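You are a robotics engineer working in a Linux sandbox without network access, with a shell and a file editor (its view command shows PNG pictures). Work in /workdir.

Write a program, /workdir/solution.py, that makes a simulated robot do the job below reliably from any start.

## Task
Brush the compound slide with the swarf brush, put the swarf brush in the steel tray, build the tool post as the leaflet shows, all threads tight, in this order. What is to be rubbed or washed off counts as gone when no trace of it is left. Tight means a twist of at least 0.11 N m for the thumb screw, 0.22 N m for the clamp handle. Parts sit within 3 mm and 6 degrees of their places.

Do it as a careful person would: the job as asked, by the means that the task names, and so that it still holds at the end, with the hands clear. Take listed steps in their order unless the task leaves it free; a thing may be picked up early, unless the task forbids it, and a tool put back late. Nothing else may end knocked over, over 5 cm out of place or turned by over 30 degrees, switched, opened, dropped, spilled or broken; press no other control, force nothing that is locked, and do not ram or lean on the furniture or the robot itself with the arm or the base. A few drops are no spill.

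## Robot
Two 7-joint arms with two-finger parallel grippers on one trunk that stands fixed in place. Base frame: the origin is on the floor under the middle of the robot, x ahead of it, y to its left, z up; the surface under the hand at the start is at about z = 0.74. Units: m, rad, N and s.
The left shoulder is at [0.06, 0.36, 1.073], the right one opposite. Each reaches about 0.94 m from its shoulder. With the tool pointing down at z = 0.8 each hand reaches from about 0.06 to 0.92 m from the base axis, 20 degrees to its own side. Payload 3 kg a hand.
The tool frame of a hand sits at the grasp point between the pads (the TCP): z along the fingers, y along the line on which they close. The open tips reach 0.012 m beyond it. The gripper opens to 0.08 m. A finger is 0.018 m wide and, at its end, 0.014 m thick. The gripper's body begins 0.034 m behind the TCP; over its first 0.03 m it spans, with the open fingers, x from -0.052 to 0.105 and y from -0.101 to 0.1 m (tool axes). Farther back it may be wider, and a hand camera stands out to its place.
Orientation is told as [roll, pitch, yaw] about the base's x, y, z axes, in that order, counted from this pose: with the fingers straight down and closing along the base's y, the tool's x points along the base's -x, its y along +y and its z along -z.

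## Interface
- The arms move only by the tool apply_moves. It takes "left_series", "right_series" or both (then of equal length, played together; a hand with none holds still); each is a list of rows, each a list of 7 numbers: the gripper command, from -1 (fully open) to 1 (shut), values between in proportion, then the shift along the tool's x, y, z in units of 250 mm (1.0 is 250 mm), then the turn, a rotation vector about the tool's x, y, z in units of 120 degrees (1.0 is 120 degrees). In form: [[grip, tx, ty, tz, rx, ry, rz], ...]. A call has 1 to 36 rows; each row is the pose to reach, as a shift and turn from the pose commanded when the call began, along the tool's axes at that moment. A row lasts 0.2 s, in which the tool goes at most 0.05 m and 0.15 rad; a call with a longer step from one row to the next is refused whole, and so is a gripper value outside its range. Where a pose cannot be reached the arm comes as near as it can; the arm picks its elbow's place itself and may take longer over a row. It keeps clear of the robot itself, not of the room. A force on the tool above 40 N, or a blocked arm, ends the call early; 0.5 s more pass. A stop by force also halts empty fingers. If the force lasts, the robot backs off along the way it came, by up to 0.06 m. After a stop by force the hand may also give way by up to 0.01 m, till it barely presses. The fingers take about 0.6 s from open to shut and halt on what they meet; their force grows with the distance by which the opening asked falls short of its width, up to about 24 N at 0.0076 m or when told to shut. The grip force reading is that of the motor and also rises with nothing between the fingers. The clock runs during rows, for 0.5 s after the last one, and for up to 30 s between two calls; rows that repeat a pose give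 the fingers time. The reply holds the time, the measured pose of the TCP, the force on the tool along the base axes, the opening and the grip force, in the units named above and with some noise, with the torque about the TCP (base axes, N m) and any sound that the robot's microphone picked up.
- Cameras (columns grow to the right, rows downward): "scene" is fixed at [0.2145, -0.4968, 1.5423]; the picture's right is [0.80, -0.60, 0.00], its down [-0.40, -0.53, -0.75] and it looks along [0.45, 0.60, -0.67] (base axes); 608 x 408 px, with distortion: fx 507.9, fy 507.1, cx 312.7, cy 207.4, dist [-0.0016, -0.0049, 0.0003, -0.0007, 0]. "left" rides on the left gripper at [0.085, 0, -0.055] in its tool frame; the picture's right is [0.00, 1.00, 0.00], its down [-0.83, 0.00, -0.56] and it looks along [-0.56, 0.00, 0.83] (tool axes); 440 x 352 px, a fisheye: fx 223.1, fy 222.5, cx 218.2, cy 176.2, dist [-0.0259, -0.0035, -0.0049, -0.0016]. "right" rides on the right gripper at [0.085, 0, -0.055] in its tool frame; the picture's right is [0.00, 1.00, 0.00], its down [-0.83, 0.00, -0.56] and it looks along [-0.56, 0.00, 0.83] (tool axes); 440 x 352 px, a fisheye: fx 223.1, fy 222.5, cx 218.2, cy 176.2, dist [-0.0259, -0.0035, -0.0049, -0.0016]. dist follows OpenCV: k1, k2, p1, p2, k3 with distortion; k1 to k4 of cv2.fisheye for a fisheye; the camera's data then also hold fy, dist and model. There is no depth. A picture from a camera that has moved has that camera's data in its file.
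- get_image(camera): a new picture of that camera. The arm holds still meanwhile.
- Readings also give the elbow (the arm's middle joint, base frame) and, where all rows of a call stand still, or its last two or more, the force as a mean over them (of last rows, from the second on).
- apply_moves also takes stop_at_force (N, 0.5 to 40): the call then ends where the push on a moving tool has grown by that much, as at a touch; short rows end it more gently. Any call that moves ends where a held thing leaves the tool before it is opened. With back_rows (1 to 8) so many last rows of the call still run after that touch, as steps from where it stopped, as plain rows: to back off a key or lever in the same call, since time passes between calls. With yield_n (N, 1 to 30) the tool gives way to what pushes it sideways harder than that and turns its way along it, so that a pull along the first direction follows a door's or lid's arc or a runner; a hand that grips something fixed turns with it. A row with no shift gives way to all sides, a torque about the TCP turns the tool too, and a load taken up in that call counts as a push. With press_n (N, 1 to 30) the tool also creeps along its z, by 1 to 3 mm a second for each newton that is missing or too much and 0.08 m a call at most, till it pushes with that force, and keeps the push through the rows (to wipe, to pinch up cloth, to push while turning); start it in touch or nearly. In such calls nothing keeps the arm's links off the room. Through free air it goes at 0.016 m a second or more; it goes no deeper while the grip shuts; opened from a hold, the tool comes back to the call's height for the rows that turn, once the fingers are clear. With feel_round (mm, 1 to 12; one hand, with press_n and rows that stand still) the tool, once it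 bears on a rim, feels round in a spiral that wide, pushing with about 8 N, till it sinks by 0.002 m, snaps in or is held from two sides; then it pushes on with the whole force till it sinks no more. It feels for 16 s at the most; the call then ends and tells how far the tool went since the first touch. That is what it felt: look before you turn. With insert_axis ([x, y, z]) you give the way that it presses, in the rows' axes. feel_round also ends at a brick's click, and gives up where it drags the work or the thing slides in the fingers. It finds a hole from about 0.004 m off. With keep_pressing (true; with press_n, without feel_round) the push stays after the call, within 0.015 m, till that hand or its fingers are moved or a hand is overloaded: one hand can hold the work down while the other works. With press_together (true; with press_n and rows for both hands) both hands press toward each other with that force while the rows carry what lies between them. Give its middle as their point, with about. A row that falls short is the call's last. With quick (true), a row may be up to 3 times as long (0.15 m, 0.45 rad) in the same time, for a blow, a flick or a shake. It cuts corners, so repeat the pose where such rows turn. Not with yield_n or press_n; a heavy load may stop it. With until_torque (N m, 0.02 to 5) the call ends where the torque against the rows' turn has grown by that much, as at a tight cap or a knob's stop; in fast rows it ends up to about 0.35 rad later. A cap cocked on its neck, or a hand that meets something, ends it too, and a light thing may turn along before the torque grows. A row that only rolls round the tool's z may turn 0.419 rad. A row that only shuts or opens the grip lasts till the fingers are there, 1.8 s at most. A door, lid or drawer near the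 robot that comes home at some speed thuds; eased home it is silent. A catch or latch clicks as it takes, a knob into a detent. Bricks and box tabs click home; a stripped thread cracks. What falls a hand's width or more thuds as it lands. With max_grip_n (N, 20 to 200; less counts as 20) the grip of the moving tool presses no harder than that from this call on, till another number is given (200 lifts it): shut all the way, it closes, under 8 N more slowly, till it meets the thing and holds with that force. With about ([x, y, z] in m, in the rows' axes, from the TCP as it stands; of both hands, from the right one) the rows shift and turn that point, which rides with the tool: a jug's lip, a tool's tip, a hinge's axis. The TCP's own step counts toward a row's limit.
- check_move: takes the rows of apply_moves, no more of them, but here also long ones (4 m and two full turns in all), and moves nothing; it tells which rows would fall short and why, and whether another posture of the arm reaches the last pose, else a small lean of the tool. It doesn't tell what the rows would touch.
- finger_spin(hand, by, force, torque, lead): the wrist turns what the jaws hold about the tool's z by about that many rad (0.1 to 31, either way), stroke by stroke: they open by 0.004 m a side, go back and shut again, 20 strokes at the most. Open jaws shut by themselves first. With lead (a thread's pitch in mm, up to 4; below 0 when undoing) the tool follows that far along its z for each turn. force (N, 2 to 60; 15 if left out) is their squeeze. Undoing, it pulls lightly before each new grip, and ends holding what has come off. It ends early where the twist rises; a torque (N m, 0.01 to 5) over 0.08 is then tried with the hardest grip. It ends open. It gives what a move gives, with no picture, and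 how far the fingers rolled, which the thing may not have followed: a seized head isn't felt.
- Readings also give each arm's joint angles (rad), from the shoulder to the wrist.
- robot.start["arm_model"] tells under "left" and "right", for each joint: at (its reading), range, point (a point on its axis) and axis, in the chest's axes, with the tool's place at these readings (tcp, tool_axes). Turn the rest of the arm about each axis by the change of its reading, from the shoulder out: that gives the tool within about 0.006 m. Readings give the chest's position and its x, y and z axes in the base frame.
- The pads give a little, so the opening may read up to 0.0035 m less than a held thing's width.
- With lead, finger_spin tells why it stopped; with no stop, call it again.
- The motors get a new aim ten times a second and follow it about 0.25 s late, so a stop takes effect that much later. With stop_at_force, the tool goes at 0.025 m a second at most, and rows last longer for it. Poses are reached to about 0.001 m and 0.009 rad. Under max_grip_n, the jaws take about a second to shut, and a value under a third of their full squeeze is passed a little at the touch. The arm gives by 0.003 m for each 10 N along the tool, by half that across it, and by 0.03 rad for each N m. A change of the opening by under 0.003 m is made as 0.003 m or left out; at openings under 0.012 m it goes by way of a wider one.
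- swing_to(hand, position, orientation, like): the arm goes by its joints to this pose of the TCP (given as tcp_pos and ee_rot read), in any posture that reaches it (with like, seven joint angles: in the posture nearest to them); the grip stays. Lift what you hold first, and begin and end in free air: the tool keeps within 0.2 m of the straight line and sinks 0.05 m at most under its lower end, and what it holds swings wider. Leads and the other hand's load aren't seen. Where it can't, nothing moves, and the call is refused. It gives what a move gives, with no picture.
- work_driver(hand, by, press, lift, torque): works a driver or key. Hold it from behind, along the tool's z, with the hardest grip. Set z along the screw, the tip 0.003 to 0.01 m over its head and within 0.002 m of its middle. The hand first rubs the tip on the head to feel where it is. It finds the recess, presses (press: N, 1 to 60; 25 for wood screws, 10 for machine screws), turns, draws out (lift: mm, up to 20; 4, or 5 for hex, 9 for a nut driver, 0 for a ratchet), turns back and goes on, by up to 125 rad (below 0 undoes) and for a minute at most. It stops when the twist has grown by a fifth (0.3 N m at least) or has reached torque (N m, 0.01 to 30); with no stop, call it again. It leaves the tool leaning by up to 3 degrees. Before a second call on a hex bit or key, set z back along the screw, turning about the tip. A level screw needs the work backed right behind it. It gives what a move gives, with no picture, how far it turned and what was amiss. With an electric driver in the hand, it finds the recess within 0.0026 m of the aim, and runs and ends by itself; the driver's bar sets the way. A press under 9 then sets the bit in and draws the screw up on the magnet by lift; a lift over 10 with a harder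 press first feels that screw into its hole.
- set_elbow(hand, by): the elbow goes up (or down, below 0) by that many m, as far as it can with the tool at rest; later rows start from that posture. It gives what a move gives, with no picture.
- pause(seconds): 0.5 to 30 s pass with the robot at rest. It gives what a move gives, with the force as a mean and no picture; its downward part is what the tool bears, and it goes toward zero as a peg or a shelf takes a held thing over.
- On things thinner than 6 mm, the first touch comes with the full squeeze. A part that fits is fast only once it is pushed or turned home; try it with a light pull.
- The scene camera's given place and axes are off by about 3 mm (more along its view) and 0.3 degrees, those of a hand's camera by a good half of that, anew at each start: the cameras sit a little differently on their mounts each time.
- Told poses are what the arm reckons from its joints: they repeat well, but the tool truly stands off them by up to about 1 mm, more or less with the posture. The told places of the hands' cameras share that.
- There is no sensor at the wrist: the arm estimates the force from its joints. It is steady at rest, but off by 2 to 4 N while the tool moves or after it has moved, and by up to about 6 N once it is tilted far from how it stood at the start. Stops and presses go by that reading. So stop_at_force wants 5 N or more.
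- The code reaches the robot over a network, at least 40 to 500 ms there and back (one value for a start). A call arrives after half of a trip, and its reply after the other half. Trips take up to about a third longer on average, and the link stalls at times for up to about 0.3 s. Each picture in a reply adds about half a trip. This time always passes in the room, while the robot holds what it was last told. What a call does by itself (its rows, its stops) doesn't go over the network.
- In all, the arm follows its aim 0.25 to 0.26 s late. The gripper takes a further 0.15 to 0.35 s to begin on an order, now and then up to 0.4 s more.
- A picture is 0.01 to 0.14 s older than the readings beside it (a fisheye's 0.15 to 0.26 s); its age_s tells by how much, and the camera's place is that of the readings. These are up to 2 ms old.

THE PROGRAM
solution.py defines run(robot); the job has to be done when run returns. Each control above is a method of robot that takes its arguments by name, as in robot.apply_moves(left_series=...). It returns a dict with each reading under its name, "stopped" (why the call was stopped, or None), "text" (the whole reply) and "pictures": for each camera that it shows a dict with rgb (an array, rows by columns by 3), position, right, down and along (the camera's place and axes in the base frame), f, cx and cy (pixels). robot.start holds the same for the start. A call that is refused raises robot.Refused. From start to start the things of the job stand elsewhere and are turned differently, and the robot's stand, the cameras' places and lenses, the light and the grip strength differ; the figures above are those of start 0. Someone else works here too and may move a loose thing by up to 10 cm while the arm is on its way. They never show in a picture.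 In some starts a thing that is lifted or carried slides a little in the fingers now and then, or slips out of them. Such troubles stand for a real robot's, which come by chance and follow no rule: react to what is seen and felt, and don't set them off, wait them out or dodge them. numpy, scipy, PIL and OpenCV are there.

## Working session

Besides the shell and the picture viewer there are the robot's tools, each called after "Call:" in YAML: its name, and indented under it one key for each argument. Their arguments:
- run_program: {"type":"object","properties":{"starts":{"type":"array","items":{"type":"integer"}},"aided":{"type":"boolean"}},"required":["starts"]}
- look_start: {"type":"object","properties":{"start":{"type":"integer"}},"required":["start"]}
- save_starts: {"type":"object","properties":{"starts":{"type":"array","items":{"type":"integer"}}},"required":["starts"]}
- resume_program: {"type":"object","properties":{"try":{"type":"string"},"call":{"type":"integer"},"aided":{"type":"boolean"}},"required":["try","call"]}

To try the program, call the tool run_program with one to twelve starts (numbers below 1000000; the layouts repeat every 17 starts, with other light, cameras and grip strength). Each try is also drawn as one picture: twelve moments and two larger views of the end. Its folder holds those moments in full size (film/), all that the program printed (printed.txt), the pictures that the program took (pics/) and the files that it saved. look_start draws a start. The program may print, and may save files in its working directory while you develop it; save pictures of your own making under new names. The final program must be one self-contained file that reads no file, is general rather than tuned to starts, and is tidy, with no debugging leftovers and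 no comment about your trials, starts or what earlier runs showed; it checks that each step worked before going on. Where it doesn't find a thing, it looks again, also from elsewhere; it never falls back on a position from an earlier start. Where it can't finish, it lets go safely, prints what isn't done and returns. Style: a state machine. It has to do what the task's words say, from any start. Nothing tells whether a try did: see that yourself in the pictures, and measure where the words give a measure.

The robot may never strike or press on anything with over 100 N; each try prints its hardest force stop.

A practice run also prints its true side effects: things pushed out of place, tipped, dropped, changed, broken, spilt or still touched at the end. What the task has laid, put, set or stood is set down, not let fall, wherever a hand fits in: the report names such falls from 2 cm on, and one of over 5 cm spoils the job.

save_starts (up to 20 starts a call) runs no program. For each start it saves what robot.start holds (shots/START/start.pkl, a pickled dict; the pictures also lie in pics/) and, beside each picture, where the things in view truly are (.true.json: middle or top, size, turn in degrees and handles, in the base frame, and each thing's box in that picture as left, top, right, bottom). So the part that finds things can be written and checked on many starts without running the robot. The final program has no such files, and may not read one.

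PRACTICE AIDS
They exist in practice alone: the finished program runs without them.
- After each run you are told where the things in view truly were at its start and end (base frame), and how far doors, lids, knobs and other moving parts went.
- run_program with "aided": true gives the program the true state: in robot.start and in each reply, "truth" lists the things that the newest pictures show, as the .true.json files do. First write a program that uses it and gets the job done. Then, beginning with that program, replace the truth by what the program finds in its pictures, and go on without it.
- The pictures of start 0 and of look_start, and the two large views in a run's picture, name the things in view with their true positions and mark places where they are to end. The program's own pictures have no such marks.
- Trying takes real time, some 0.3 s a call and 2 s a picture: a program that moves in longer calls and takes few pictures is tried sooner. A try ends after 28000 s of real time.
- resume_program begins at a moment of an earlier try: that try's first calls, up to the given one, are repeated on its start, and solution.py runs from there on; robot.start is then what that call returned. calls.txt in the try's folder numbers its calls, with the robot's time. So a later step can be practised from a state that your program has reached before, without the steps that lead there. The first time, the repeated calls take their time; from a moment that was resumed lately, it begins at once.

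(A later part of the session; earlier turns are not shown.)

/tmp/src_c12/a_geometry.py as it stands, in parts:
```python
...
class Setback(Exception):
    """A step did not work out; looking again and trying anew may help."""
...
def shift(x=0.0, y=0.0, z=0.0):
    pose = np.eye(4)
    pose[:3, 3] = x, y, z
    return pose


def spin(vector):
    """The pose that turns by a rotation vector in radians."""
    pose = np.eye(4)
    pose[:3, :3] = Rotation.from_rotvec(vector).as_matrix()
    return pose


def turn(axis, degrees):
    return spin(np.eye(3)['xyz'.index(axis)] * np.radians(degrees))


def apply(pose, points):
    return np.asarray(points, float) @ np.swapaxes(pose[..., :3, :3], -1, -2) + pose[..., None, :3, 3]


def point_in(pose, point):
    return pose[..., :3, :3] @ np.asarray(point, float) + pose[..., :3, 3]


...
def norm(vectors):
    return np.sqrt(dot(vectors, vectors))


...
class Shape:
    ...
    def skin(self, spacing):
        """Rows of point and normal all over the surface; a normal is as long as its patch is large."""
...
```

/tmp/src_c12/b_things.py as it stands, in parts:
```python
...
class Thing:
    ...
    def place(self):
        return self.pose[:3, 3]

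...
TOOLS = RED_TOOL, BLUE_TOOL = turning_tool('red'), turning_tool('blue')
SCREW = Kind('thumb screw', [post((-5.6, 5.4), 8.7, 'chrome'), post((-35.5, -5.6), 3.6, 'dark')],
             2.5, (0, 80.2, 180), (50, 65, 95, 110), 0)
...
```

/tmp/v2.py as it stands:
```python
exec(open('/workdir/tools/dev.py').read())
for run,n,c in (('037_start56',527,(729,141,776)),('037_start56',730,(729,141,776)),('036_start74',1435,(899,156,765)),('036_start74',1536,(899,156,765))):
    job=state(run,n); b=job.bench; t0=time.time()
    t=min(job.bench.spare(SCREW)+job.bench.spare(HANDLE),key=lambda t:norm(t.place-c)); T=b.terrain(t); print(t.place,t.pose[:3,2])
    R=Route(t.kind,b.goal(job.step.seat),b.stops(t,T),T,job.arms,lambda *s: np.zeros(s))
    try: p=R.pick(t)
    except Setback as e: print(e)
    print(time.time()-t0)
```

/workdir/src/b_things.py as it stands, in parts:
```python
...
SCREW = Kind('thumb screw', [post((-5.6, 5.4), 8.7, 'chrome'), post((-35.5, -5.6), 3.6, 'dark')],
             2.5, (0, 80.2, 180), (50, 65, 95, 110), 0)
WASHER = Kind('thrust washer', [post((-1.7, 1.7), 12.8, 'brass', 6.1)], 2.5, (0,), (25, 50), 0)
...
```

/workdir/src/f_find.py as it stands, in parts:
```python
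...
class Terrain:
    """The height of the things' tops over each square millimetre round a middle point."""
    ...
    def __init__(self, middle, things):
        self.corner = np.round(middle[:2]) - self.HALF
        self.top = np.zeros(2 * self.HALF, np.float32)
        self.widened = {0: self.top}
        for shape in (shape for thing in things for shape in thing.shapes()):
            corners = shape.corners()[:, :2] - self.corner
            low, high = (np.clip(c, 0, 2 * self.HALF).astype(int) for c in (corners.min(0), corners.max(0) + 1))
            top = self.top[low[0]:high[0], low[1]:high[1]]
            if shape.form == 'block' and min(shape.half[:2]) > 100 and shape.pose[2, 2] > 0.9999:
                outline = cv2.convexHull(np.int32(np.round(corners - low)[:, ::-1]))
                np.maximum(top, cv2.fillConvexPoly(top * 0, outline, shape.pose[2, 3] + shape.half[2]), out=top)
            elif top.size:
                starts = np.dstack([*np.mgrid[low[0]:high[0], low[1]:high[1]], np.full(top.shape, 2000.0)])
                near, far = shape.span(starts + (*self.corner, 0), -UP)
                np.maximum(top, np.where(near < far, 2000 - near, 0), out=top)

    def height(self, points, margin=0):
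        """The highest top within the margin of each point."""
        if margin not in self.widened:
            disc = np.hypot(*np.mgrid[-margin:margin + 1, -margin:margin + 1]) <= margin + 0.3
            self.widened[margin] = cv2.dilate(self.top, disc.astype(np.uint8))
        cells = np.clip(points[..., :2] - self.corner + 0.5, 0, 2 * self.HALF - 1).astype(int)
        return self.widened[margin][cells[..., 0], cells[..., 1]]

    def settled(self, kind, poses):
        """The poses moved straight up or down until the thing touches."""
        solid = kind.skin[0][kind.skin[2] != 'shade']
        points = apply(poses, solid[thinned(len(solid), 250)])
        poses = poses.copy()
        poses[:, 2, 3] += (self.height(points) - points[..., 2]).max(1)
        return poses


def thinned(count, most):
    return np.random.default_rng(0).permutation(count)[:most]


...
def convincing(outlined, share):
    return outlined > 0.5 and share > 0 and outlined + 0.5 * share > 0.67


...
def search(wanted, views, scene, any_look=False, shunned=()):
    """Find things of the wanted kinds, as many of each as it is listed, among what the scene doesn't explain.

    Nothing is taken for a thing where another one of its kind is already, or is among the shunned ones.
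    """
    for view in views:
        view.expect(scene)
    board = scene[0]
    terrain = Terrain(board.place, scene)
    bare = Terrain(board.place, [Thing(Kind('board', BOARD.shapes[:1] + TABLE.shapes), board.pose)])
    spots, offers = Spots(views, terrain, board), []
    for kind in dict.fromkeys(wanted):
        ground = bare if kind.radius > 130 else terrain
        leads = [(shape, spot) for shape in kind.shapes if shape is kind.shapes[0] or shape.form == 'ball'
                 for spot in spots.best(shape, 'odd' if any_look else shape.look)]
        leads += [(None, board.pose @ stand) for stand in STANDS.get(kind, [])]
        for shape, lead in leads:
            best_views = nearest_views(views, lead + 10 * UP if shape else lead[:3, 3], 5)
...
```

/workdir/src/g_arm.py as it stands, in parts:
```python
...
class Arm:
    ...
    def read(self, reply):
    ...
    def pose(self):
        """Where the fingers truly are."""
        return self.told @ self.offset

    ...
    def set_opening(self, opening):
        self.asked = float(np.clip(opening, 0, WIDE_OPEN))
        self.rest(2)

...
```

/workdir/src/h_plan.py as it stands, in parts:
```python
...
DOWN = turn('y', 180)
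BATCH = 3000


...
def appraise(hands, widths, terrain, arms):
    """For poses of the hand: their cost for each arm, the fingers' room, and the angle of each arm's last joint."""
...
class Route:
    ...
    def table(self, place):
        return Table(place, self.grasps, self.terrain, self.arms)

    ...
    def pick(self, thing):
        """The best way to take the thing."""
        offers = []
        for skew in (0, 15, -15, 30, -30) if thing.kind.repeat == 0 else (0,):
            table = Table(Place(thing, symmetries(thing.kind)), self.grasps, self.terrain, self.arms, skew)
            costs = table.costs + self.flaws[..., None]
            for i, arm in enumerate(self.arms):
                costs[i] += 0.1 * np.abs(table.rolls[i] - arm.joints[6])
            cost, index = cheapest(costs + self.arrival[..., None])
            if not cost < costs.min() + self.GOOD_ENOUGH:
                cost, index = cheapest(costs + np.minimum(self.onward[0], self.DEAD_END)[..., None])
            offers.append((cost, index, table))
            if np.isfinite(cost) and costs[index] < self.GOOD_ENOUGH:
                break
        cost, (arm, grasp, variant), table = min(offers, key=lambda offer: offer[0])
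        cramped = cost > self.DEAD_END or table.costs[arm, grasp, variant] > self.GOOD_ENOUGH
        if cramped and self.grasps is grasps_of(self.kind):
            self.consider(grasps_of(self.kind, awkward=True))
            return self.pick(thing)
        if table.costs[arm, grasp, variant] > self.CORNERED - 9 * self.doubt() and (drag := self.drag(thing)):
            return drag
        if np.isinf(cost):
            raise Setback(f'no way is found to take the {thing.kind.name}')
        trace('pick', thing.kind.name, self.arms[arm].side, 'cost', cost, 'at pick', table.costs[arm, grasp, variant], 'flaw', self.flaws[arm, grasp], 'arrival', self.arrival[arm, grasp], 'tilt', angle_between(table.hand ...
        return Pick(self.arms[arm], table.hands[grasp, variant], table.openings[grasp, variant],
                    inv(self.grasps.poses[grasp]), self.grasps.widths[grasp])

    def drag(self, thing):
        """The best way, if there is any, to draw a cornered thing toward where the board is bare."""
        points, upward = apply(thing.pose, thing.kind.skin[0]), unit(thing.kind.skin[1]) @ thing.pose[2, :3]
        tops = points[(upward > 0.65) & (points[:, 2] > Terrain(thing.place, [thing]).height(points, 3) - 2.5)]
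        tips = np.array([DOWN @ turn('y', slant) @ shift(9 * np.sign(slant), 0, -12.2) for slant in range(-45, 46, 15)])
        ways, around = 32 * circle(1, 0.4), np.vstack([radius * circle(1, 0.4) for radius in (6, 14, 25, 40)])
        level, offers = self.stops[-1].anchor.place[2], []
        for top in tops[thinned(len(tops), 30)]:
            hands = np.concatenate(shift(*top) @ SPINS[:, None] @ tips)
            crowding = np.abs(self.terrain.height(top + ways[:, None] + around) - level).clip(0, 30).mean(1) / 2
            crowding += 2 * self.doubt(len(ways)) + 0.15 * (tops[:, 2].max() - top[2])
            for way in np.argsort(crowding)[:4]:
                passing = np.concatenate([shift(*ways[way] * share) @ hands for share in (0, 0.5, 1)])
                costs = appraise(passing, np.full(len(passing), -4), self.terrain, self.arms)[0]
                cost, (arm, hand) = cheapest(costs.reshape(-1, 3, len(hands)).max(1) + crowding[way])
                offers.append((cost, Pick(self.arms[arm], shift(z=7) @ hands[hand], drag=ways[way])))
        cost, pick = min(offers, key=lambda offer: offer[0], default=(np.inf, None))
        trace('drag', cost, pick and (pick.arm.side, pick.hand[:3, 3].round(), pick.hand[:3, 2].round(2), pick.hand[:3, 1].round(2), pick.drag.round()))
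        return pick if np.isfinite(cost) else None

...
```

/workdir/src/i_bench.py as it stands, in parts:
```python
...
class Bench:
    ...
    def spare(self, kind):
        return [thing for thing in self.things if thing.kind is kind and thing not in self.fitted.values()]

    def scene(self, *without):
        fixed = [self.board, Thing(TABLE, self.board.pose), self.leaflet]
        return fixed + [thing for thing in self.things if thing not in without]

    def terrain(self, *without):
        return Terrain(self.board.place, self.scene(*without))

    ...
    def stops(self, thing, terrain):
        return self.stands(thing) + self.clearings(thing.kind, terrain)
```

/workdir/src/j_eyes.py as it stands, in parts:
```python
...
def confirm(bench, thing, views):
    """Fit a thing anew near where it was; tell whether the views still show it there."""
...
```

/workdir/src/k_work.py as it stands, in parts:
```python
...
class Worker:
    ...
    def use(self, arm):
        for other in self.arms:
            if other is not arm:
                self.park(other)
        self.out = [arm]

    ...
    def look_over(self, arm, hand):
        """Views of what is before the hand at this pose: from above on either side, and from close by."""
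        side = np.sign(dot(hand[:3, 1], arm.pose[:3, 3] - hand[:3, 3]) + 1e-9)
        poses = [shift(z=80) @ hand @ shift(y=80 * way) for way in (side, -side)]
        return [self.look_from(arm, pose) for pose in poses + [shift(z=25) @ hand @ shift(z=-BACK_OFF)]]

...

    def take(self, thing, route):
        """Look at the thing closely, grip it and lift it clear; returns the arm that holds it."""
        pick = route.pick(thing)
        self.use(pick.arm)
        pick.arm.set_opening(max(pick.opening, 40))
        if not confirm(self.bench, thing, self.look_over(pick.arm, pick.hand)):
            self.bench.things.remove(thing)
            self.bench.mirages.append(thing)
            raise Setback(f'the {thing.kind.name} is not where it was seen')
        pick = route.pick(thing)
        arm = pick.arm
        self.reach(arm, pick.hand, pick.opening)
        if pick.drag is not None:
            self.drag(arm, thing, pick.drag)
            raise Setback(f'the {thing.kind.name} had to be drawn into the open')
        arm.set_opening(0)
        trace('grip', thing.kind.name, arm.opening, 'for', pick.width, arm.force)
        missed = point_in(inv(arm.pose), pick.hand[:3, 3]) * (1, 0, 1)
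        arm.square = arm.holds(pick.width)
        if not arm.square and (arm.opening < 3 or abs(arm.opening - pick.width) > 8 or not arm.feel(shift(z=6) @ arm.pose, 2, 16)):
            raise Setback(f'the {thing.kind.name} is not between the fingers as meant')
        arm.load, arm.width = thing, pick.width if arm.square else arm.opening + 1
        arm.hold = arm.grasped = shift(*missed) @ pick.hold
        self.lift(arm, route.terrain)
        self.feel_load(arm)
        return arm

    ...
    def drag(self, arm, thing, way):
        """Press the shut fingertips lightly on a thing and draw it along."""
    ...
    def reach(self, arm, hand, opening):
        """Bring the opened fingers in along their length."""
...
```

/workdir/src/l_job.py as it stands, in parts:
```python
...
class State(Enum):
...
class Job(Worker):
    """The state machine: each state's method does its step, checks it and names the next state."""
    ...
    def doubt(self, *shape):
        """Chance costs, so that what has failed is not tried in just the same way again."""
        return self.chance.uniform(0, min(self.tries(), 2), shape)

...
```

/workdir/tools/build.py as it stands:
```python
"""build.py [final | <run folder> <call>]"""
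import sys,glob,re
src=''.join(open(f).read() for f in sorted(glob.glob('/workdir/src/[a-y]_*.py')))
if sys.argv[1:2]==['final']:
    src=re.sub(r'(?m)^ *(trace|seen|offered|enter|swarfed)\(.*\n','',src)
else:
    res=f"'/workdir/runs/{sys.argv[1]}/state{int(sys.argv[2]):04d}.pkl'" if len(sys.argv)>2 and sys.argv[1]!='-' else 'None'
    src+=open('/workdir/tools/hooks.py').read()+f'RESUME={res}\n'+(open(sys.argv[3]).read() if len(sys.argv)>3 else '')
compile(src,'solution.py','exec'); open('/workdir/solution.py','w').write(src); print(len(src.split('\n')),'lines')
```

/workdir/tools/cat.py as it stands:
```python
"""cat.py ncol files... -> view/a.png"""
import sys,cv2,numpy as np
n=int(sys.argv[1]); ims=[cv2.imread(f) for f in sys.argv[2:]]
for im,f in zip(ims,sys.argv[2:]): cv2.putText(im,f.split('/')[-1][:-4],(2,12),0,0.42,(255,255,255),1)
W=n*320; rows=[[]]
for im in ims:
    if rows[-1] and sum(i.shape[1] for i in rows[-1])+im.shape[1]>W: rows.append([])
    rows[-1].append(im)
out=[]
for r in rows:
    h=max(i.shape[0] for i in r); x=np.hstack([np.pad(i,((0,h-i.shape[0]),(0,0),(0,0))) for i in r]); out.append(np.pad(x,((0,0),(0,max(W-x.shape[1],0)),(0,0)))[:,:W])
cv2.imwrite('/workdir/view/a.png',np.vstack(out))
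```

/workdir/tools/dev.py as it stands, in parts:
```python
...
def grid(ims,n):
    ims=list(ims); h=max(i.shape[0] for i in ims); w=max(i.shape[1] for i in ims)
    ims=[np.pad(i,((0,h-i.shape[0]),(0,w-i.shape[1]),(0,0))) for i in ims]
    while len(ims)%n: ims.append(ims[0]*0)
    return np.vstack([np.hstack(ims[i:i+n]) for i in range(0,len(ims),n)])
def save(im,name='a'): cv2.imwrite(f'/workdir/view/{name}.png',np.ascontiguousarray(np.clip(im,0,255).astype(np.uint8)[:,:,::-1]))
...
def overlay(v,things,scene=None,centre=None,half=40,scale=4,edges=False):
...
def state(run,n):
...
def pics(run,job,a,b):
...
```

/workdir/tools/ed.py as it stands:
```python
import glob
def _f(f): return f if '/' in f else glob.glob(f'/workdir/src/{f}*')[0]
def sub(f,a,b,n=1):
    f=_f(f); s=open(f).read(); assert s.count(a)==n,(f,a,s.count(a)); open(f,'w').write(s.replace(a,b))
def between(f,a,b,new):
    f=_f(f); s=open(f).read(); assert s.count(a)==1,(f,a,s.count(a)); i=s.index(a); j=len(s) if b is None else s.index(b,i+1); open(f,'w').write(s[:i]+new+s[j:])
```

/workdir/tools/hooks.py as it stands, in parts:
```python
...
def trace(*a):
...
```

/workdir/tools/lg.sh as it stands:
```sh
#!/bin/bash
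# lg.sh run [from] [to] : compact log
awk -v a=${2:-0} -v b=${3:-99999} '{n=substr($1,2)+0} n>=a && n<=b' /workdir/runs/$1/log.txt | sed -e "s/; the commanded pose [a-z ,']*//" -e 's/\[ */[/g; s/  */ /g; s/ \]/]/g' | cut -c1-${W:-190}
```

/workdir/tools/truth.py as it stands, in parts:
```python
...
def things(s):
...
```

```bash
cd /workdir; export OMP_NUM_THREADS=1 OPENBLAS_NUM_THREADS=1; python3 tools/cat.py 4 runs/038_start56/v0562*confirm_screw* runs/038_start56/v0569*confirm_screw*; cat > /tmp/v3.py <<'E'
exec(open('/workdir/tools/dev.py').read())
run='038_start56'
job=state(run,603); b=job.bench
for t in b.spare(SCREW): print(t.place,t.pose[:3,2])
def offered(t,o,g,s):
    if o>0.45: print('   ',point_in(t.pose,(0,0,-15)).round(),t.pose[:3,2],round(o,2),round(g),round(s,2),convincing(o,s))
bad=max(b.spare(SCREW),key=lambda t:t.place[1]); b.things.remove(bad)
for leans in (SCREW.leans,(20,35,*SCREW.leans)):
  SCREW.leans=leans
  for a,z in ((529,562),(571,603)):
    vs=pics(run,job,a,z); t0=time.time()
    for al in (False,True):
        f=search([SCREW],vs,b.scene(),al); print(leans,a,al,[(point_in(t.pose,(0,0,-15)).round(),t.pose[:3,2]) for t in f],time.time()-t0)
E
python3 /tmp/v3.py
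```

```text
[ 843.91 -296.25  749.56] [-0.9   0.4   0.17]
[720.52 137.93 790.27] [-0.15 -0.21  0.97]
    [720. 149. 790.] [ 0.27 -0.92 -0.29] 0.51 123 0.35 True
    [722. 143. 776.] [-0.12 -0.09  0.99] 0.59 116 0.31 True
    [720. 149. 790.] [ 0.27 -0.92 -0.29] 0.54 143 0.39 True
    [720. 149. 790.] [ 0.28 -0.92 -0.29] 0.53 143 0.39 True
    [720. 136. 797.] [ 0.84 -0.02 -0.54] 0.53 73 0.25 False
    [711. 150. 799.] [ 0.23 -0.93 -0.28] 0.46 52 0.13 False
    [726. 141. 792.] [-0.88 -0.46  0.14] 0.45 66 0.19 False
(50, 65, 95, 110) 529 False [(array([722., 143., 776.]), array([-0.12, -0.09,  0.99]))] 3.458746910095215
    [723. 142. 776.] [-0.16 -0.05  0.99] 0.6 115 0.31 True
    [720. 149. 790.] [ 0.26 -0.92 -0.29] 0.51 123 0.34 True
    [720. 149. 790.] [ 0.27 -0.92 -0.29] 0.54 144 0.39 True
    [722. 139. 793.] [ 0.8   0.02 -0.6 ] 0.5 94 0.34 True
    [713. 145. 798.] [ 0.16 -0.97 -0.19] 0.45 59 0.15 False
    [714. 139. 800.] [0.17 0.98 0.05] 0.47 30 0.07 False
(50, 65, 95, 110) 529 True [(array([723., 142., 776.]), array([-0.16, -0.05,  0.99]))] 6.806425094604492
    [719. 150. 792.] [ 0.42 -0.8  -0.42] 0.46 100 0.29 False
    [723. 142. 776.] [-0.15 -0.13  0.98] 0.57 128 0.34 True
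    [720. 134. 792.] [ 0.63  0.73 -0.26] 0.46 64 0.18 False
    [718. 148. 792.] [ 0.3  -0.89 -0.36] 0.53 121 0.31 True
    [719. 144. 794.] [ 0.78 -0.5  -0.37] 0.48 72 0.21 False
(50, 65, 95, 110) 571 False [(array([723., 142., 776.]), array([-0.15, -0.13,  0.98]))] 3.1966588497161865
    [719. 149. 791.] [ 0.41 -0.81 -0.42] 0.48 99 0.29 False
    [723. 141. 776.] [-0.15 -0.2   0.97] 0.58 134 0.35 True
    [721. 135. 793.] [ 0.56  0.75 -0.34] 0.51 57 0.16 False
    [720. 138. 795.] [ 0.81 -0.13 -0.57] 0.48 103 0.34 False
    [712. 129. 800.] [ 0.27  0.92 -0.27] 0.53 76 0.18 False
    [717. 140. 793.] [-0.59 -0.54  0.6 ] 0.49 56 0.16 False
    [720.  83. 789.] [ 0.23  0.92 -0.31] 0.46 105 0.26 False
    [727.  85. 782.] [-0.2   0.97  0.14] 0.5 82 0.19 False
    [710. 138. 805.] [0.2  0.98 0.03] 0.48 57 0.13 False
    [712. 139. 803.] [ 0.59  0.71 -0.38] 0.49 43 0.11 False
(50, 65, 95, 110) 571 True [(array([723., 141., 776.]), array([-0.15, -0.2 ,  0.97]))] 6.448016405105591
    [723. 143. 776.] [-0.12 -0.1   0.99] 0.59 117 0.31 True
    [720. 149. 790.] [ 0.27 -0.92 -0.29] 0.51 123 0.35 True
    [728. 141. 776.] [ 0.22 -0.25  0.94] 0.68 98 0.27 True
    [720. 149. 790.] [ 0.27 -0.92 -0.29] 0.54 143 0.39 True
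    [720. 149. 790.] [ 0.28 -0.92 -0.29] 0.53 143 0.39 True
    [723. 142. 776.] [-0.15 -0.05  0.99] 0.59 111 0.31 True
(20, 35, 50, 65, 95, 110) 529 False [(array([728., 141., 776.]), array([ 0.22, -0.25,  0.94]))] 3.3453993797302246
    [723. 142. 776.] [-0.16 -0.05  0.99] 0.6 115 0.31 True
    [720. 149. 790.] [ 0.26 -0.92 -0.29] 0.51 123 0.34 True
    [720. 149. 790.] [ 0.27 -0.92 -0.29] 0.54 144 0.39 True
    [722. 139. 793.] [ 0.8   0.02 -0.6 ] 0.5 94 0.34 True
    [723. 142. 776.] [-0.15 -0.04  0.99] 0.58 110 0.3 True
    [714. 139. 800.] [0.17 0.98 0.05] 0.47 30 0.07 False
(20, 35, 50, 65, 95, 110) 529 True [(array([723., 142., 776.]), array([-0.16, -0.05,  0.99]))] 6.817339658737183
    [723. 141. 776.] [-0.15 -0.2   0.97] 0.58 134 0.36 True
    [719. 150. 792.] [ 0.42 -0.8  -0.42] 0.46 100 0.29 False
    [724. 139. 775.] [-0.11 -0.33  0.94] 0.58 144 0.37 True
    [718. 148. 792.] [ 0.3  -0.89 -0.36] 0.53 121 0.31 True
    [722. 150. 790.] [ 0.5  -0.86 -0.11] 0.54 100 0.27 True
(20, 35, 50, 65, 95, 110) 571 False [(array([724., 139., 775.]), array([-0.11, -0.33,  0.94]))] 3.2964391708374023
    [719. 149. 791.] [ 0.41 -0.81 -0.42] 0.48 99 0.29 False
    [723. 141. 776.] [-0.15 -0.2   0.97] 0.58 134 0.35 True
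    [721. 135. 793.] [ 0.56  0.75 -0.34] 0.51 57 0.16 False
    [720. 138. 795.] [ 0.81 -0.13 -0.57] 0.48 103 0.34 False
    [723. 141. 776.] [-0.15 -0.21  0.97] 0.58 136 0.36 True
    [717. 140. 793.] [-0.59 -0.54  0.6 ] 0.49 56 0.16 False
    [720.  83. 789.] [ 0.23  0.92 -0.31] 0.46 105 0.26 False
    [727.  85. 782.] [-0.2   0.97  0.14] 0.5 82 0.19 False
    [710. 138. 805.] [0.2  0.98 0.03] 0.48 57 0.13 False
    [712. 139. 803.] [ 0.59  0.71 -0.38] 0.49 43 0.11 False
(20, 35, 50, 65, 95, 110) 571 True [(array([723., 141., 776.]), array([-0.15, -0.21,  0.97]))] 6.937876462936401
```

View /workdir/view/a.png

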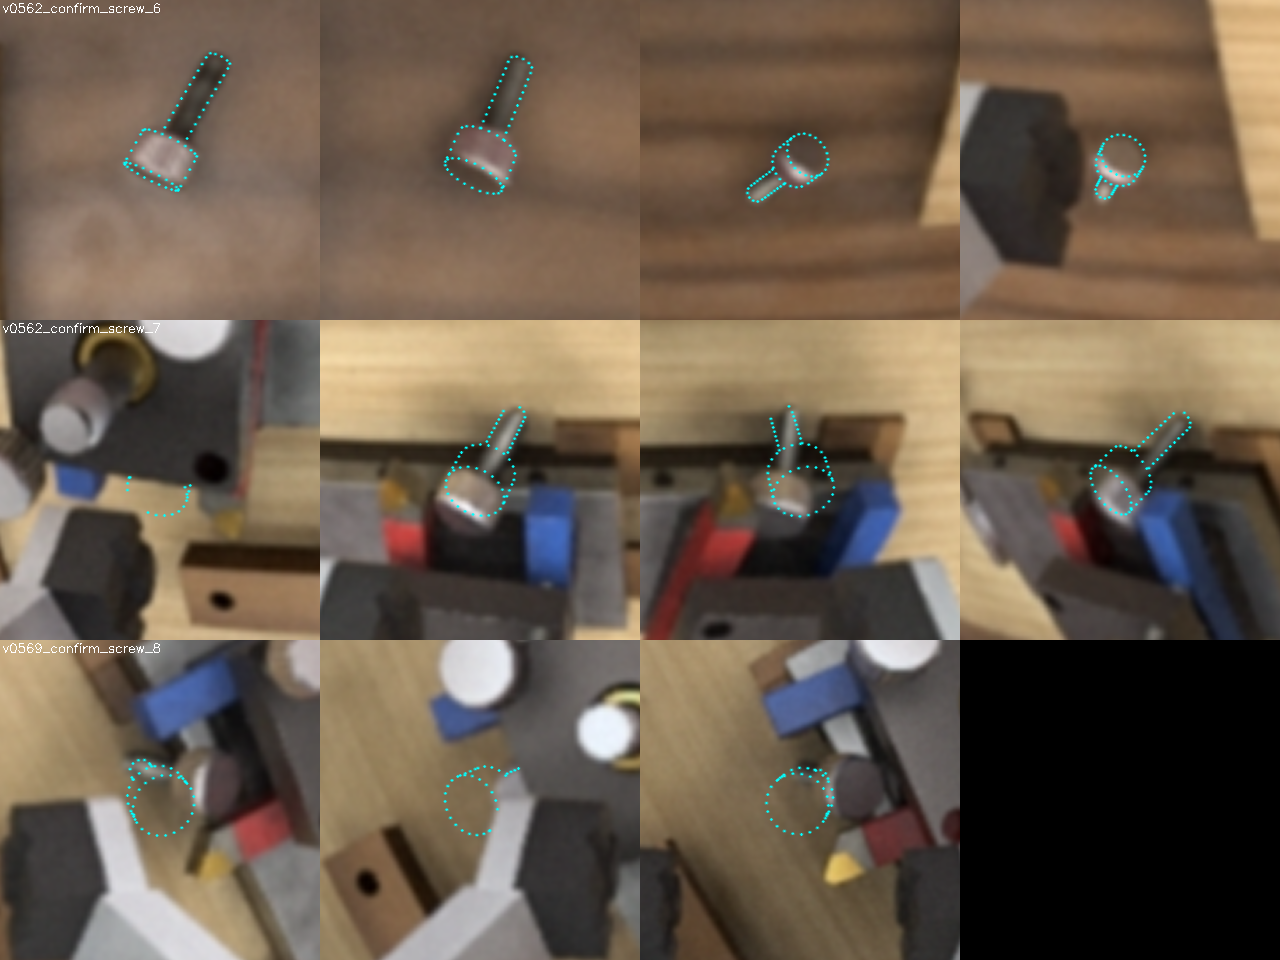

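```bash
cd /workdir; export OMP_NUM_THREADS=1 OPENBLAS_NUM_THREADS=1; python3 - <<'E'
exec(open('tools/ed.py').read())
sub('b',"(50, 65, 95, 110), 0)","(25, 50, 65, 95, 110), 0)")
sub('f','''    terrain = Terrain(board.place, scene)
    bare =''','''    terrain = Terrain(board.place, [thing for thing in scene if not overhangs(thing, board)])
    bare =''')
sub('f','''def thinned(count, most):''','''def overhangs(thing, board):
    """Whether this is a tool in the turret, under whose ends other things may lie."""
    return thing.kind in TOOLS and thing.place[2] > board.place[2] + 35


def thinned(count, most):''')
E
cat > /tmp/v3.py <<'E'
exec(open('/workdir/tools/dev.py').read())
run='038_start56'
job=state(run,603); b=job.bench
def offered(t,o,g,s):
    if o>0.45: print('   ',point_in(t.pose,(0,0,-15)).round(),t.pose[:3,2],round(o,2),round(g),round(s,2),convincing(o,s))
bad=max(b.spare(SCREW),key=lambda t:t.place[1]); b.things.remove(bad)
for a,z in ((563,569),(529,569)):
    vs=pics(run,job,a,z); t0=time.time()
    for al in (False,True):
        f=search([SCREW],vs,b.scene(),al); print(a,al,[(point_in(t.pose,(0,0,-15)).round(),t.pose[:3,2]) for t in f],time.time()-t0)
vs=pics(run,job,563,569); t=Thing(SCREW,shift(729,141,776)@spin(np.array([.25,.27,0]))@shift(z=15)); b.things.append(t); print(confirm(b,t,vs),t.pose)
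save(grid([overlay(v,[t],b.scene(),t.place,50,3.2) for v in vs],3))
E
python3 /tmp/v3.py; sed -n '/def evidence/,/^$/p;/def expect/,/^$/p' src/c*.py; grep -n "LOOKS" -A22 src/c*.py | head -50
```

```text
    [731. 146. 778.] [ 0.11 -0.69  0.71] 0.53 84 0.28 False
    [730. 140. 776.] [ 0.14 -0.27  0.95] 0.67 67 0.25 True
563 False [(array([730., 140., 776.]), array([ 0.14, -0.27,  0.95]))] 2.6745684146881104
    [730. 141. 776.] [ 0.15 -0.28  0.95] 0.69 70 0.25 True
    [732. 142. 775.] [ 0.01 -0.42  0.91] 0.65 50 0.18 True
    [732. 145. 778.] [ 0.06 -0.56  0.82] 0.58 50 0.17 False
    [732. 124. 780.] [0.03 0.76 0.65] 0.54 50 0.21 False
    [783. 396. 766.] [-0.87 -0.28  0.39] 0.49 159 0.36 False
    [755. 396. 769.] [ 0.93  0.23 -0.29] 0.52 105 0.24 False
    [777. 379. 781.] [-0.78  0.48 -0.41] 0.49 112 0.25 False
    [738. 384. 778.] [-0.77  0.52 -0.38] 0.47 98 0.22 False
    [741. 396. 769.] [ 0.94  0.17 -0.3 ] 0.49 94 0.21 False
    [771. 398. 765.] [-0.92 -0.22  0.32] 0.52 157 0.36 True
    [781. 387. 777.] [-0.85 -0.47  0.25] 0.48 89 0.2 False
    [758. 387. 780.] [ 0.72 -0.53  0.45] 0.52 36 0.08 False
    [781. 388. 777.] [-0.83 -0.46  0.3 ] 0.47 96 0.22 False
    [729. 380. 781.] [-0.65  0.61 -0.45] 0.47 39 0.09 False
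    [802. 398. 765.] [-0.92 -0.21  0.32] 0.47 146 0.33 False
    [784. 378. 781.] [-0.79  0.47 -0.38] 0.49 111 0.25 False
    [750. 391. 774.] [-0.89 -0.46  0.07] 0.47 50 0.11 False
    [711. 394. 773.] [-1.   -0.04  0.03] 0.46 22 0.05 False
    [683. 396. 769.] [ 0.94  0.21 -0.27] 0.47 11 0.02 False
    [714. 396. 770.] [-0.93  0.22 -0.31] 0.48 52 0.12 False
563 True [(array([730., 141., 776.]), array([ 0.15, -0.28,  0.95]))] 5.486487865447998
    [730. 128. 781.] [-0.16  0.95  0.26] 0.54 124 0.36 True
    [731. 132. 776.] [-0.02  0.87  0.5 ] 0.46 107 0.28 False
    [730. 141. 775.] [ 0.16 -0.29  0.94] 0.68 104 0.26 True
529 False [(array([730., 141., 775.]), array([ 0.16, -0.29,  0.94]))] 3.868321657180786
    [730. 128. 781.] [-0.15  0.95  0.26] 0.54 111 0.37 True
    [727. 144. 782.] [-0.2  -0.97  0.16] 0.46 69 0.21 False
    [727. 145. 782.] [-0.24 -0.95  0.19] 0.45 67 0.21 False
    [728. 137. 774.] [ 0.19 -0.48  0.86] 0.49 89 0.27 False
    [727. 151. 776.] [0.08 0.29 0.95] 0.47 56 0.25 False
    [728. 148. 781.] [-0.19 -0.97  0.13] 0.53 116 0.53 True
    [725. 138. 785.] [ 0.03 -0.99 -0.12] 0.49 91 0.41 False
529 True [(array([730., 128., 781.]), array([-0.15,  0.95,  0.26]))] 7.73826789855957
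confirm thumb screw 0.68 0.23 [-0.64 -1.1   0.15 -0.71 -8.12 -6.1 ]
True [[  0.99   0.1    0.1  732.32]
 [ -0.07   0.96  -0.25 136.23]
 [ -0.12   0.24   0.96 790.15]
 [  0.     0.     0.     1.  ]]
    def expect(self, things):
        """Take note of what the known things should look like here, so that anything else stands out.

    def evidence(self, look):
        """Per pixel, from -1 to 1: does it show this look rather than what was expected?"""
        if look not in self.evidences:
            likely, misfit = likelihood(self.colours, *np.float32(LOOKS[look]))
            value = np.clip(np.minimum((likely - self.expected) / 2.5, 1.3 - misfit / 7), -1, 1)
            if look in ('dark', 'chrome'):
                value[self.on_table] = np.maximum(value, 0.3 * self.evidences['odd'])[self.on_table]
            self.evidences[look] = np.float32(value * self.telling)
        return self.evidences[look]
7:LOOKS = {
8-    'board': ((0.0, 0.0, 0.0), (0.2, 0.04, 0.012)),
9-    'table': ((-0.46, 0.09, -0.07), (0.17, 0.08, 0.014)),
10-    'fixture': ((-0.55, -0.17, -0.025), (0.4, 0.13, 0.03)),
11-    'hand': ((-0.3, 0.3, -0.07), (0.6, 0.2, 0.05)),
12-    'paper': ((0.25, 0.38, -0.06), (0.3, 0.08, 0.03)),
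13-    'tray': ((-0.5, 0.4, -0.05), (0.3, 0.07, 0.02)),
14-    'slide': ((-0.05, 0.39, -0.06), (0.4, 0.06, 0.02)),
15-    'chrome': ((0.0, 0.25, -0.06), (0.4, 0.16, 0.035)),
16-    'dark': ((-0.9, 0.22, -0.05), (0.45, 0.14, 0.035)),
17-    'brass': ((-0.55, -0.5, 0.12), (0.5, 0.25, 0.07)),
18-    'bristle': ((-1.2, 0.15, -0.04), (0.35, 0.12, 0.03)),
19-    'ferrule': ((-0.55, -0.11, 0.04), (0.25, 0.12, 0.03)),
20-    'green': ((-0.6, 0.4, 0.36), (0.3, 0.14, 0.14)),
21-    'red': ((-0.55, -0.5, -0.38), (0.35, 0.2, 0.1)),
22-    'blue': ((-0.45, 0.95, -0.16), (0.35, 0.25, 0.04)),
23-    'tip': ((-0.35, -0.05, 0.02), (0.45, 0.25, 0.07)),
24-}
25-
26-
27-def likelihood(colours, means, spreads):
28-    """Log likelihood of the colours under a long-tailed law, and their squared misfit."""
29-    misfit = ((colours - means) / spreads) ** 2 @ np.ones(3, np.float32)
--
110:        looks = np.full(self.depth.shape, len(LOOKS))
111-        eye, rays = self.eye, self.lens.rays @ self.pose[:3, :3].T
112-        for shape in (shape for thing in [self.hand, *things] for shape in thing.shapes()):
113-            toward = shape.pose[:3, 3] - eye
114-            beside = toward @ toward - shape.half @ shape.half
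115-            close = np.nonzero(rays @ toward > (np.sqrt(beside) if beside > 0 else -np.inf))
116-            near, far = shape.span(eye, rays[close])
117-            hit = (near < far) & (near > 0) & (near < self.depth[close])
118-            close = close[0][hit], close[1][hit]
119:            self.depth[close], looks[close] = near[hit], list(LOOKS).index(shape.look)
120:        where = {look: looks == i for i, look in enumerate(LOOKS)}
121:        means, spreads = np.array([*LOOKS.values(), LOOKS['hand']], np.float32)[looks].transpose(2, 0, 1, 3)
122-        if self.colours is None:
123-            choices = (where['board'] & (self.depth < 450), where['board'] | where['table'], self.lens.usable)
124-            reference = next(pixels for pixels in choices if pixels.sum() > 3000)
125-            colours = np.log(self.rgb + 10) @ COLOUR_AXES
126-            self.colours = colours - np.median((colours - means)[reference], 0)
127-        off = self.colours - means
128-        for look, tighter in (('board', (0.8, 0.9, 0.9)), ('table', (0.8, 0.55, 0.9))):
129-            plain = (where[look] & (norm(off / spreads) < 3.5)).astype(np.float32)
130-            local = cv2.blur(off * plain[..., None], (25, 25)) / (cv2.blur(plain, (25, 25))[..., None] + 0.03)
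131-            means[where[look]] += local[where[look]]
132-            spreads[where[look]] *= np.float32(tighter)
133-        self.expected, misfit = likelihood(self.colours, means, spreads)
134:        even = (ndimage.maximum_filter(looks, 4) == ndimage.minimum_filter(looks, 4)) & (looks < len(LOOKS))
135-        self.telling = np.float32(np.where(even, 1, 0.4) * ~where['paper'])
```

View /workdir/view/a.png

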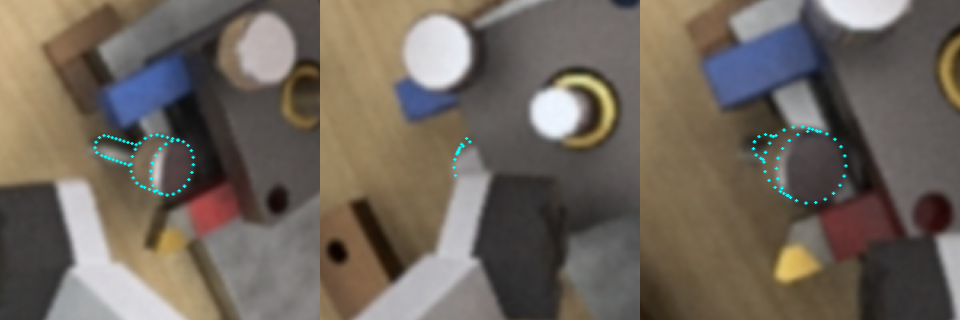

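```bash
cd /workdir; export OMP_NUM_THREADS=1 OPENBLAS_NUM_THREADS=1; python3 - <<'E'
exec(open('tools/ed.py').read())
sub('f','''def overhangs(thing, board):
    """Whether this is a tool in the turret, under whose ends other things may lie."""
    return thing.kind in TOOLS and thing.place[2] > board.place[2] + 35
''','''def overhangs(thing, level):
    """Whether this is a tool so high over the board's level that other things may lie under its ends."""
    return thing.kind in TOOLS and thing.place[2] > level + 35
''')
sub('f',"if not overhangs(thing, board)]","if not overhangs(thing, board.place[2])]")
sub('f','''        self.corner = np.round(middle[:2]) - self.HALF
''','''        self.corner, self.level = np.round(middle[:2]) - self.HALF, middle[2]
        self.roofs = [thing for thing in things if overhangs(thing, self.level)]
''')
sub('f','''    def settled(self, kind, poses):''','''    def covers(self, thing):
        points = apply(thing.pose, thing.kind.skin[0])
        return np.any(Terrain(thing.place, self.roofs).height(points) > points[:, 2] + 12)

    def settled(self, kind, poses):''')
sub('h','''        if table.costs[arm, grasp, variant] > self.CORNERED - 9 * self.doubt() and (drag := self.drag(thing)):
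''','''        cornered = table.costs[arm, grasp, variant] > self.CORNERED - 9 * self.doubt() or self.terrain.covers(thing)
        if cornered and (drag := self.drag(thing)):
''')
sub('h',"        level, offers = self.stops[-1].anchor.place[2], []\n","        offers = []\n")
sub('h',"around) - level).clip(0, 30).mean(1) / 2","around) - self.terrain.level).clip(0, 30).mean(1) / 2")
between('k','    def take(self, thing, route):','        self.reach(arm, pick.hand, pick.opening)','''    def close_in(self, thing, route):
        """Look at the thing closely, following it if it lies otherwise than was thought; returns the pick."""
        for _ in range(3):
            pick = route.pick(thing)
            self.use(pick.arm)
            pick.arm.set_opening(max(pick.opening, 40))
            views = self.look_over(pick.arm, pick.hand)
            if confirm(self.bench, thing, views):
                return route.pick(thing)
            self.bench.mirages.append(Thing(thing.kind, thing.pose))
            found = search([thing.kind], views, self.bench.scene(thing))
            trace('refound', [other.place for other in found])
            if not found or norm(found[0].place - thing.place) > 125:
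                break
            thing.pose = found[0].pose
        self.bench.things.remove(thing)
        raise Setback(f'the {thing.kind.name} is not where it was seen')

    def take(self, thing, route):
        """Grip the thing and lift it clear; returns the arm that holds it."""
        pick = self.close_in(thing, route)
        arm = pick.arm
''')
E
cat > tools/x_stop.py <<'E'
Job.fit = lambda self: State.DONE
E
python3 tools/build.py 037_start56 527 tools/x_stop.py
```

```text
2627 lines
```

Call:
resume_program:
  try: "037_start56"
  call: 527
  aided: true

```text
start 56: the program ran to its end; ended at 1374 s after 76 calls; force stops 0; side effects: none; picture: runs/039_start56/film.png
truly, at the start (base frame, m): swarf brush middle [0.66, 0.301, 0.768], turned -90.0 degrees; compound slide middle [0.77, 0.074, 0.803], turned -90.0 degrees; post tray top [0.745, 0.437, 0.759], turned -90.0 degrees; centre sleeve middle [0.874, 0.077, 0.776], turned -130.0 degrees; tool turret middle [0.851, 0.245, 0.776], turned -26.0 degrees; blue turning tool middle [0.783, 0.347, 0.768], turned -90.0 degrees; red turning tool middle [0.782, -0.085, 0.768], turned 90.0 degrees; thrust washer middle [0.66, -0.143, 0.764], turned -90.0 degrees; spacing collar middle [0.708, 0.011, 0.762], turned 6.0 degrees; thumb screw middle [0.597, 0.018, 0.755], turned 175.0 degrees; thumb screw middle [0.589, -0.182, 0.747], turned -146.0 degrees; thumb screw middle [0.717, -0.114, 0.762], turned -142.0 degrees; thumb screw middle [0.857, -0.302, 0.747], turned 58.0 degrees; clamp handle middle [0.8, -0.16, 0.781], turned 0.0 degrees; green brush bristles middle [0.66, 0.199, 0.769], turned to 0.6 degrees (shut 0.0, open 50.0); steel tray middle [0.745, 0.437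, 0.764], turned -90.0 degrees
truly, at the end (base frame, m): swarf brush middle [0.715, 0.437, 0.766], turned 0.0 degrees; compound slide middle [0.771, 0.074, 0.803], turned -90.0 degrees; post tray top [0.745, 0.437, 0.759], turned -90.0 degrees; centre sleeve middle [0.771, 0.135, 0.802], turned -134.0 degrees; tool turret middle [0.771, 0.135, 0.802], turned -7.0 degrees; blue turning tool middle [0.777, 0.157, 0.798], turned -97.0 degrees; red turning tool middle [0.767, 0.112, 0.798], turned 79.0 degrees; thrust washer middle [0.66, -0.143, 0.764], turned -90.0 degrees; spacing collar middle [0.708, 0.011, 0.762], turned 6.0 degrees; thumb screw middle [0.729, 0.141, 0.776], turned -151.0 degrees; thumb screw middle [0.752, 0.16, 0.825], turned 125.0 degrees; thumb screw middle [0.791, 0.11, 0.825], turned -112.0 degrees; thumb screw middle [0.857, -0.302, 0.747], turned 58.0 degrees; clamp handle middle [0.802, -0.16, 0.778], turned 0.0 degrees; tool post board middle [0.745, 0.115, 0.755], turned -90.0 degrees; steel tray middle [0.745, 0.437, 0.764], turned -90.0 degrees
truly, parts that move: green brush bristles turns from 0 (shut) to 50 (open) degrees: 0.6 at the start, 0.5 to 0.6 on the way, 0.5 at the end
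secure: no way is found to take the thumb screw
Not done: fit the thumb screw; screw in the thumb screw; tighten the thumb screw; align the tool turret; fit the thrust washer; fit the spacing collar; fit the clamp handle; screw down the clamp handle; pull tight the clamp handle; inspect the tool post
```

```bash
cd /workdir; W=200 tools/lg.sh 039_start56 | grep -e screw -e drag -e found -e ==== -e reached -e '!!' | head -40
```

```text
[527 0s] ==== ORIENT thumb screw real 0s
[527 0s] ==== RECOVER thumb screw real 0s
[529 1199s] ==== SURVEY thumb screw real 2s
[562 1262s] confirm thumb screw 0.64 0.46 [0.14 0.26 -0. -0.1 0.05 -2.57]
[562 1262s] truth thumb screw err [0.4 0. 0.] tilt 80/80 yaw 180/58.0 z 0.747 
[562 1262s] confirm thumb screw 0.54 0.25 [-1.2 0.8 -0.02 -0.49 -0.97 -0.82]
[562 1262s] truth thumb screw err [-6.6 1.1 -0.2] tilt 12/22 yaw 11/-151.0 z 0.776 
[562 1262s] found 15 missing []
[562 1262s] ==== SECURE thumb screw real 53s
[562 1262s] drag 2.26 ('left', array([719., 145., 819.]), array([0.35, 0.61, -0.71]), array([0.87, -0.5 , 0.]), array([-31., 6., 0.]))
[569 1303s] confirm thumb screw 0.37 -0.46 [-0.76 -0.99 0.09 -3.93 -1.47 -2.21]
[569 1303s] truth thumb screw err [-6.9 -1. -0.2] tilt 11/22 yaw 10/-151.0 z 0.776 
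[569 1303s] refound [array([733.3 , 135.86, 787.1])]
[569 1303s] drag inf ('left', array([729., 137., 816.]), array([0.71, 0. , -0.71]), array([0., 1., 0.]), array([-31., -6., -0.]))
[569 1303s] SETBACK no way is found to take the thumb screw
[569 1303s] ==== RECOVER thumb screw real 111s
[571 1313s] ==== SURVEY thumb screw real 117s
[603 1374s] confirm thumb screw 0.6 0.44 [-0.32 -0.46 0. 0.09 -0.05 1.93]
[603 1374s] truth thumb screw err [0.3 0. 0.] tilt 80/80 yaw -179/58.0 z 0.747 
[603 1374s] confirm thumb screw 0.68 0.26 [-2.56 0.64 3.08 -14.3 -0.26 8.75]
[603 1374s] truth thumb screw err [-0.6 -0.4 -0.1] tilt 18/22 yaw -79/-151.0 z 0.776 
[603 1374s] found 15 missing []
[603 1374s] ==== SECURE thumb screw real 168s
[603 1374s] ==== FIT thumb screw real 168s
```

```bash
cd /workdir; export OMP_NUM_THREADS=1 OPENBLAS_NUM_THREADS=1; python3 - <<'E'
exec(open('tools/ed.py').read())
sub('h','''        tips = np.array([DOWN @ turn('y', slant) @ shift(9 * np.sign(slant), 0, -12.2) for slant in range(-45, 46, 15)])
''','''        tips = np.array([DOWN @ turn('y', slant) @ shift(9 * np.sign(slant), aside, -12.2)
                         for slant in range(-60, 61, 15) for aside in (0, -4, 4, -8, 8)])
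''')
sub('h','''            crowding = np.abs(self''','''            hands = hands[np.argsort(appraise(hands, np.full(len(hands), SHUT), self.terrain, self.arms)[0].min(0))[:100]]
            crowding = np.abs(self''')
sub('h',"np.full(len(passing), -4)","np.full(len(passing), SHUT)")
sub('h',"np.argsort(crowding)[:4]","np.argsort(crowding)[:6]")
sub('h',"BATCH = 3000\n","# The width to appraise shut fingers with, which leaves them no room to open, and how many poses go at a time.\nSHUT, BATCH = -5, 3000\n")
E
sed -i "s/for run,n,c in .*/for run,n,c in (('039_start56',569,(729,141,776)),('039_start56',603,(729,141,776)),('036_start74',1435,(899,156,765))):/" /tmp/v2.py; python3 - <<'E'
s=open('/tmp/v2.py').read().replace("try: p=R.pick(t)","try: t0=time.time(); p=R.drag(t)"); exec(s)
E
```

```text
[733.3  135.86 787.1 ] [ 0.1  -0.52  0.85]
drag 4.43 ('left', array([723., 141., 818.]), array([ 0.35,  0.61, -0.71]), array([ 0.87, -0.5 ,  0.  ]), array([-31.,   6.,   0.]))
2.7564282417297363
[730.74 136.49 790.18] [ 0.15 -0.27  0.95]
drag 2.14 ('left', array([720., 144., 820.]), array([ 0.35,  0.61, -0.71]), array([ 0.87, -0.5 ,  0.  ]), array([-31.,   6.,   0.]))
3.3602612018585205
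[903.39 120.86 759.  ] [ 0.76  0.65 -0.06]
drag 2.17 ('left', array([870., 193., 795.]), array([ 0.35, -0.61, -0.71]), array([-0.87, -0.5 ,  0.  ]), array([-18.,  27.,   0.]))
3.3215808868408203
```

```bash
cd /workdir; cat > tools/x_stop.py <<'E'
Job.fit = lambda self: State.DONE
def experiment(job):
    job.setbacks.clear(); job.run()
E
python3 tools/build.py 037_start56 527 tools/x_stop.py
```

```text
2632 lines
```

Call:
resume_program:
  try: "037_start56"
  call: 527
  aided: true

```text
start 56: the program ran to its end; ended at 1624 s after 174 calls; force stops 0; side effects: none; picture: runs/040_start56/film.png
truly, at the start (base frame, m): swarf brush middle [0.66, 0.301, 0.768], turned -90.0 degrees; compound slide middle [0.77, 0.074, 0.803], turned -90.0 degrees; post tray top [0.745, 0.437, 0.759], turned -90.0 degrees; centre sleeve middle [0.874, 0.077, 0.776], turned -130.0 degrees; tool turret middle [0.851, 0.245, 0.776], turned -26.0 degrees; blue turning tool middle [0.783, 0.347, 0.768], turned -90.0 degrees; red turning tool middle [0.782, -0.085, 0.768], turned 90.0 degrees; thrust washer middle [0.66, -0.143, 0.764], turned -90.0 degrees; spacing collar middle [0.708, 0.011, 0.762], turned 6.0 degrees; thumb screw middle [0.597, 0.018, 0.755], turned 175.0 degrees; thumb screw middle [0.589, -0.182, 0.747], turned -146.0 degrees; thumb screw middle [0.717, -0.114, 0.762], turned -142.0 degrees; thumb screw middle [0.857, -0.302, 0.747], turned 58.0 degrees; clamp handle middle [0.8, -0.16, 0.781], turned 0.0 degrees; green brush bristles middle [0.66, 0.199, 0.769], turned to 0.6 degrees (shut 0.0, open 50.0); steel tray middle [0.745, 0.437, 0.764], turned -90.0 degrees
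truly, at the end (base frame, m): swarf brush middle [0.715, 0.437, 0.766], turned 0.0 degrees; compound slide middle [0.771, 0.074, 0.803], turned -90.0 degrees; post tray top [0.745, 0.437, 0.759], turned -90.0 degrees; centre sleeve middle [0.771, 0.135, 0.802], turned -134.0 degrees; tool turret middle [0.771, 0.135, 0.802], turned -7.0 degrees; blue turning tool middle [0.777, 0.157, 0.798], turned -97.0 degrees; red turning tool middle [0.767, 0.112, 0.798], turned 79.0 degrees; thrust washer middle [0.66, -0.143, 0.764], turned -90.0 degrees; spacing collar middle [0.708, 0.011, 0.762], turned 6.0 degrees; thumb screw middle [0.707, 0.138, 0.762], turned -144.0 degrees; thumb screw middle [0.752, 0.16, 0.825], turned 125.0 degrees; thumb screw middle [0.791, 0.11, 0.825], turned -112.0 degrees; thumb screw middle [0.857, -0.302, 0.747], turned 58.0 degrees; clamp handle middle [0.802, -0.16, 0.778], turned 0.0 degrees; steel tray middle [0.745, 0.437, 0.764], turned -90.0 degrees
truly, parts that move: green brush bristles turns from 0 (shut) to 50 (open) degrees: 0.6 at the start, 0.5 to 0.6 on the way, 0.5 at the end
secure: no way is found to take the thumb screw
secure: no way is found to take the thumb screw
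secure: the thumb screw had to be drawn into the open
Not done: fit the thumb screw; screw in the thumb screw; tighten the thumb screw; align the tool turret; fit the thrust washer; fit the spacing collar; fit the clamp handle; screw down the clamp handle; pull tight the clamp handle; inspect the tool post
```

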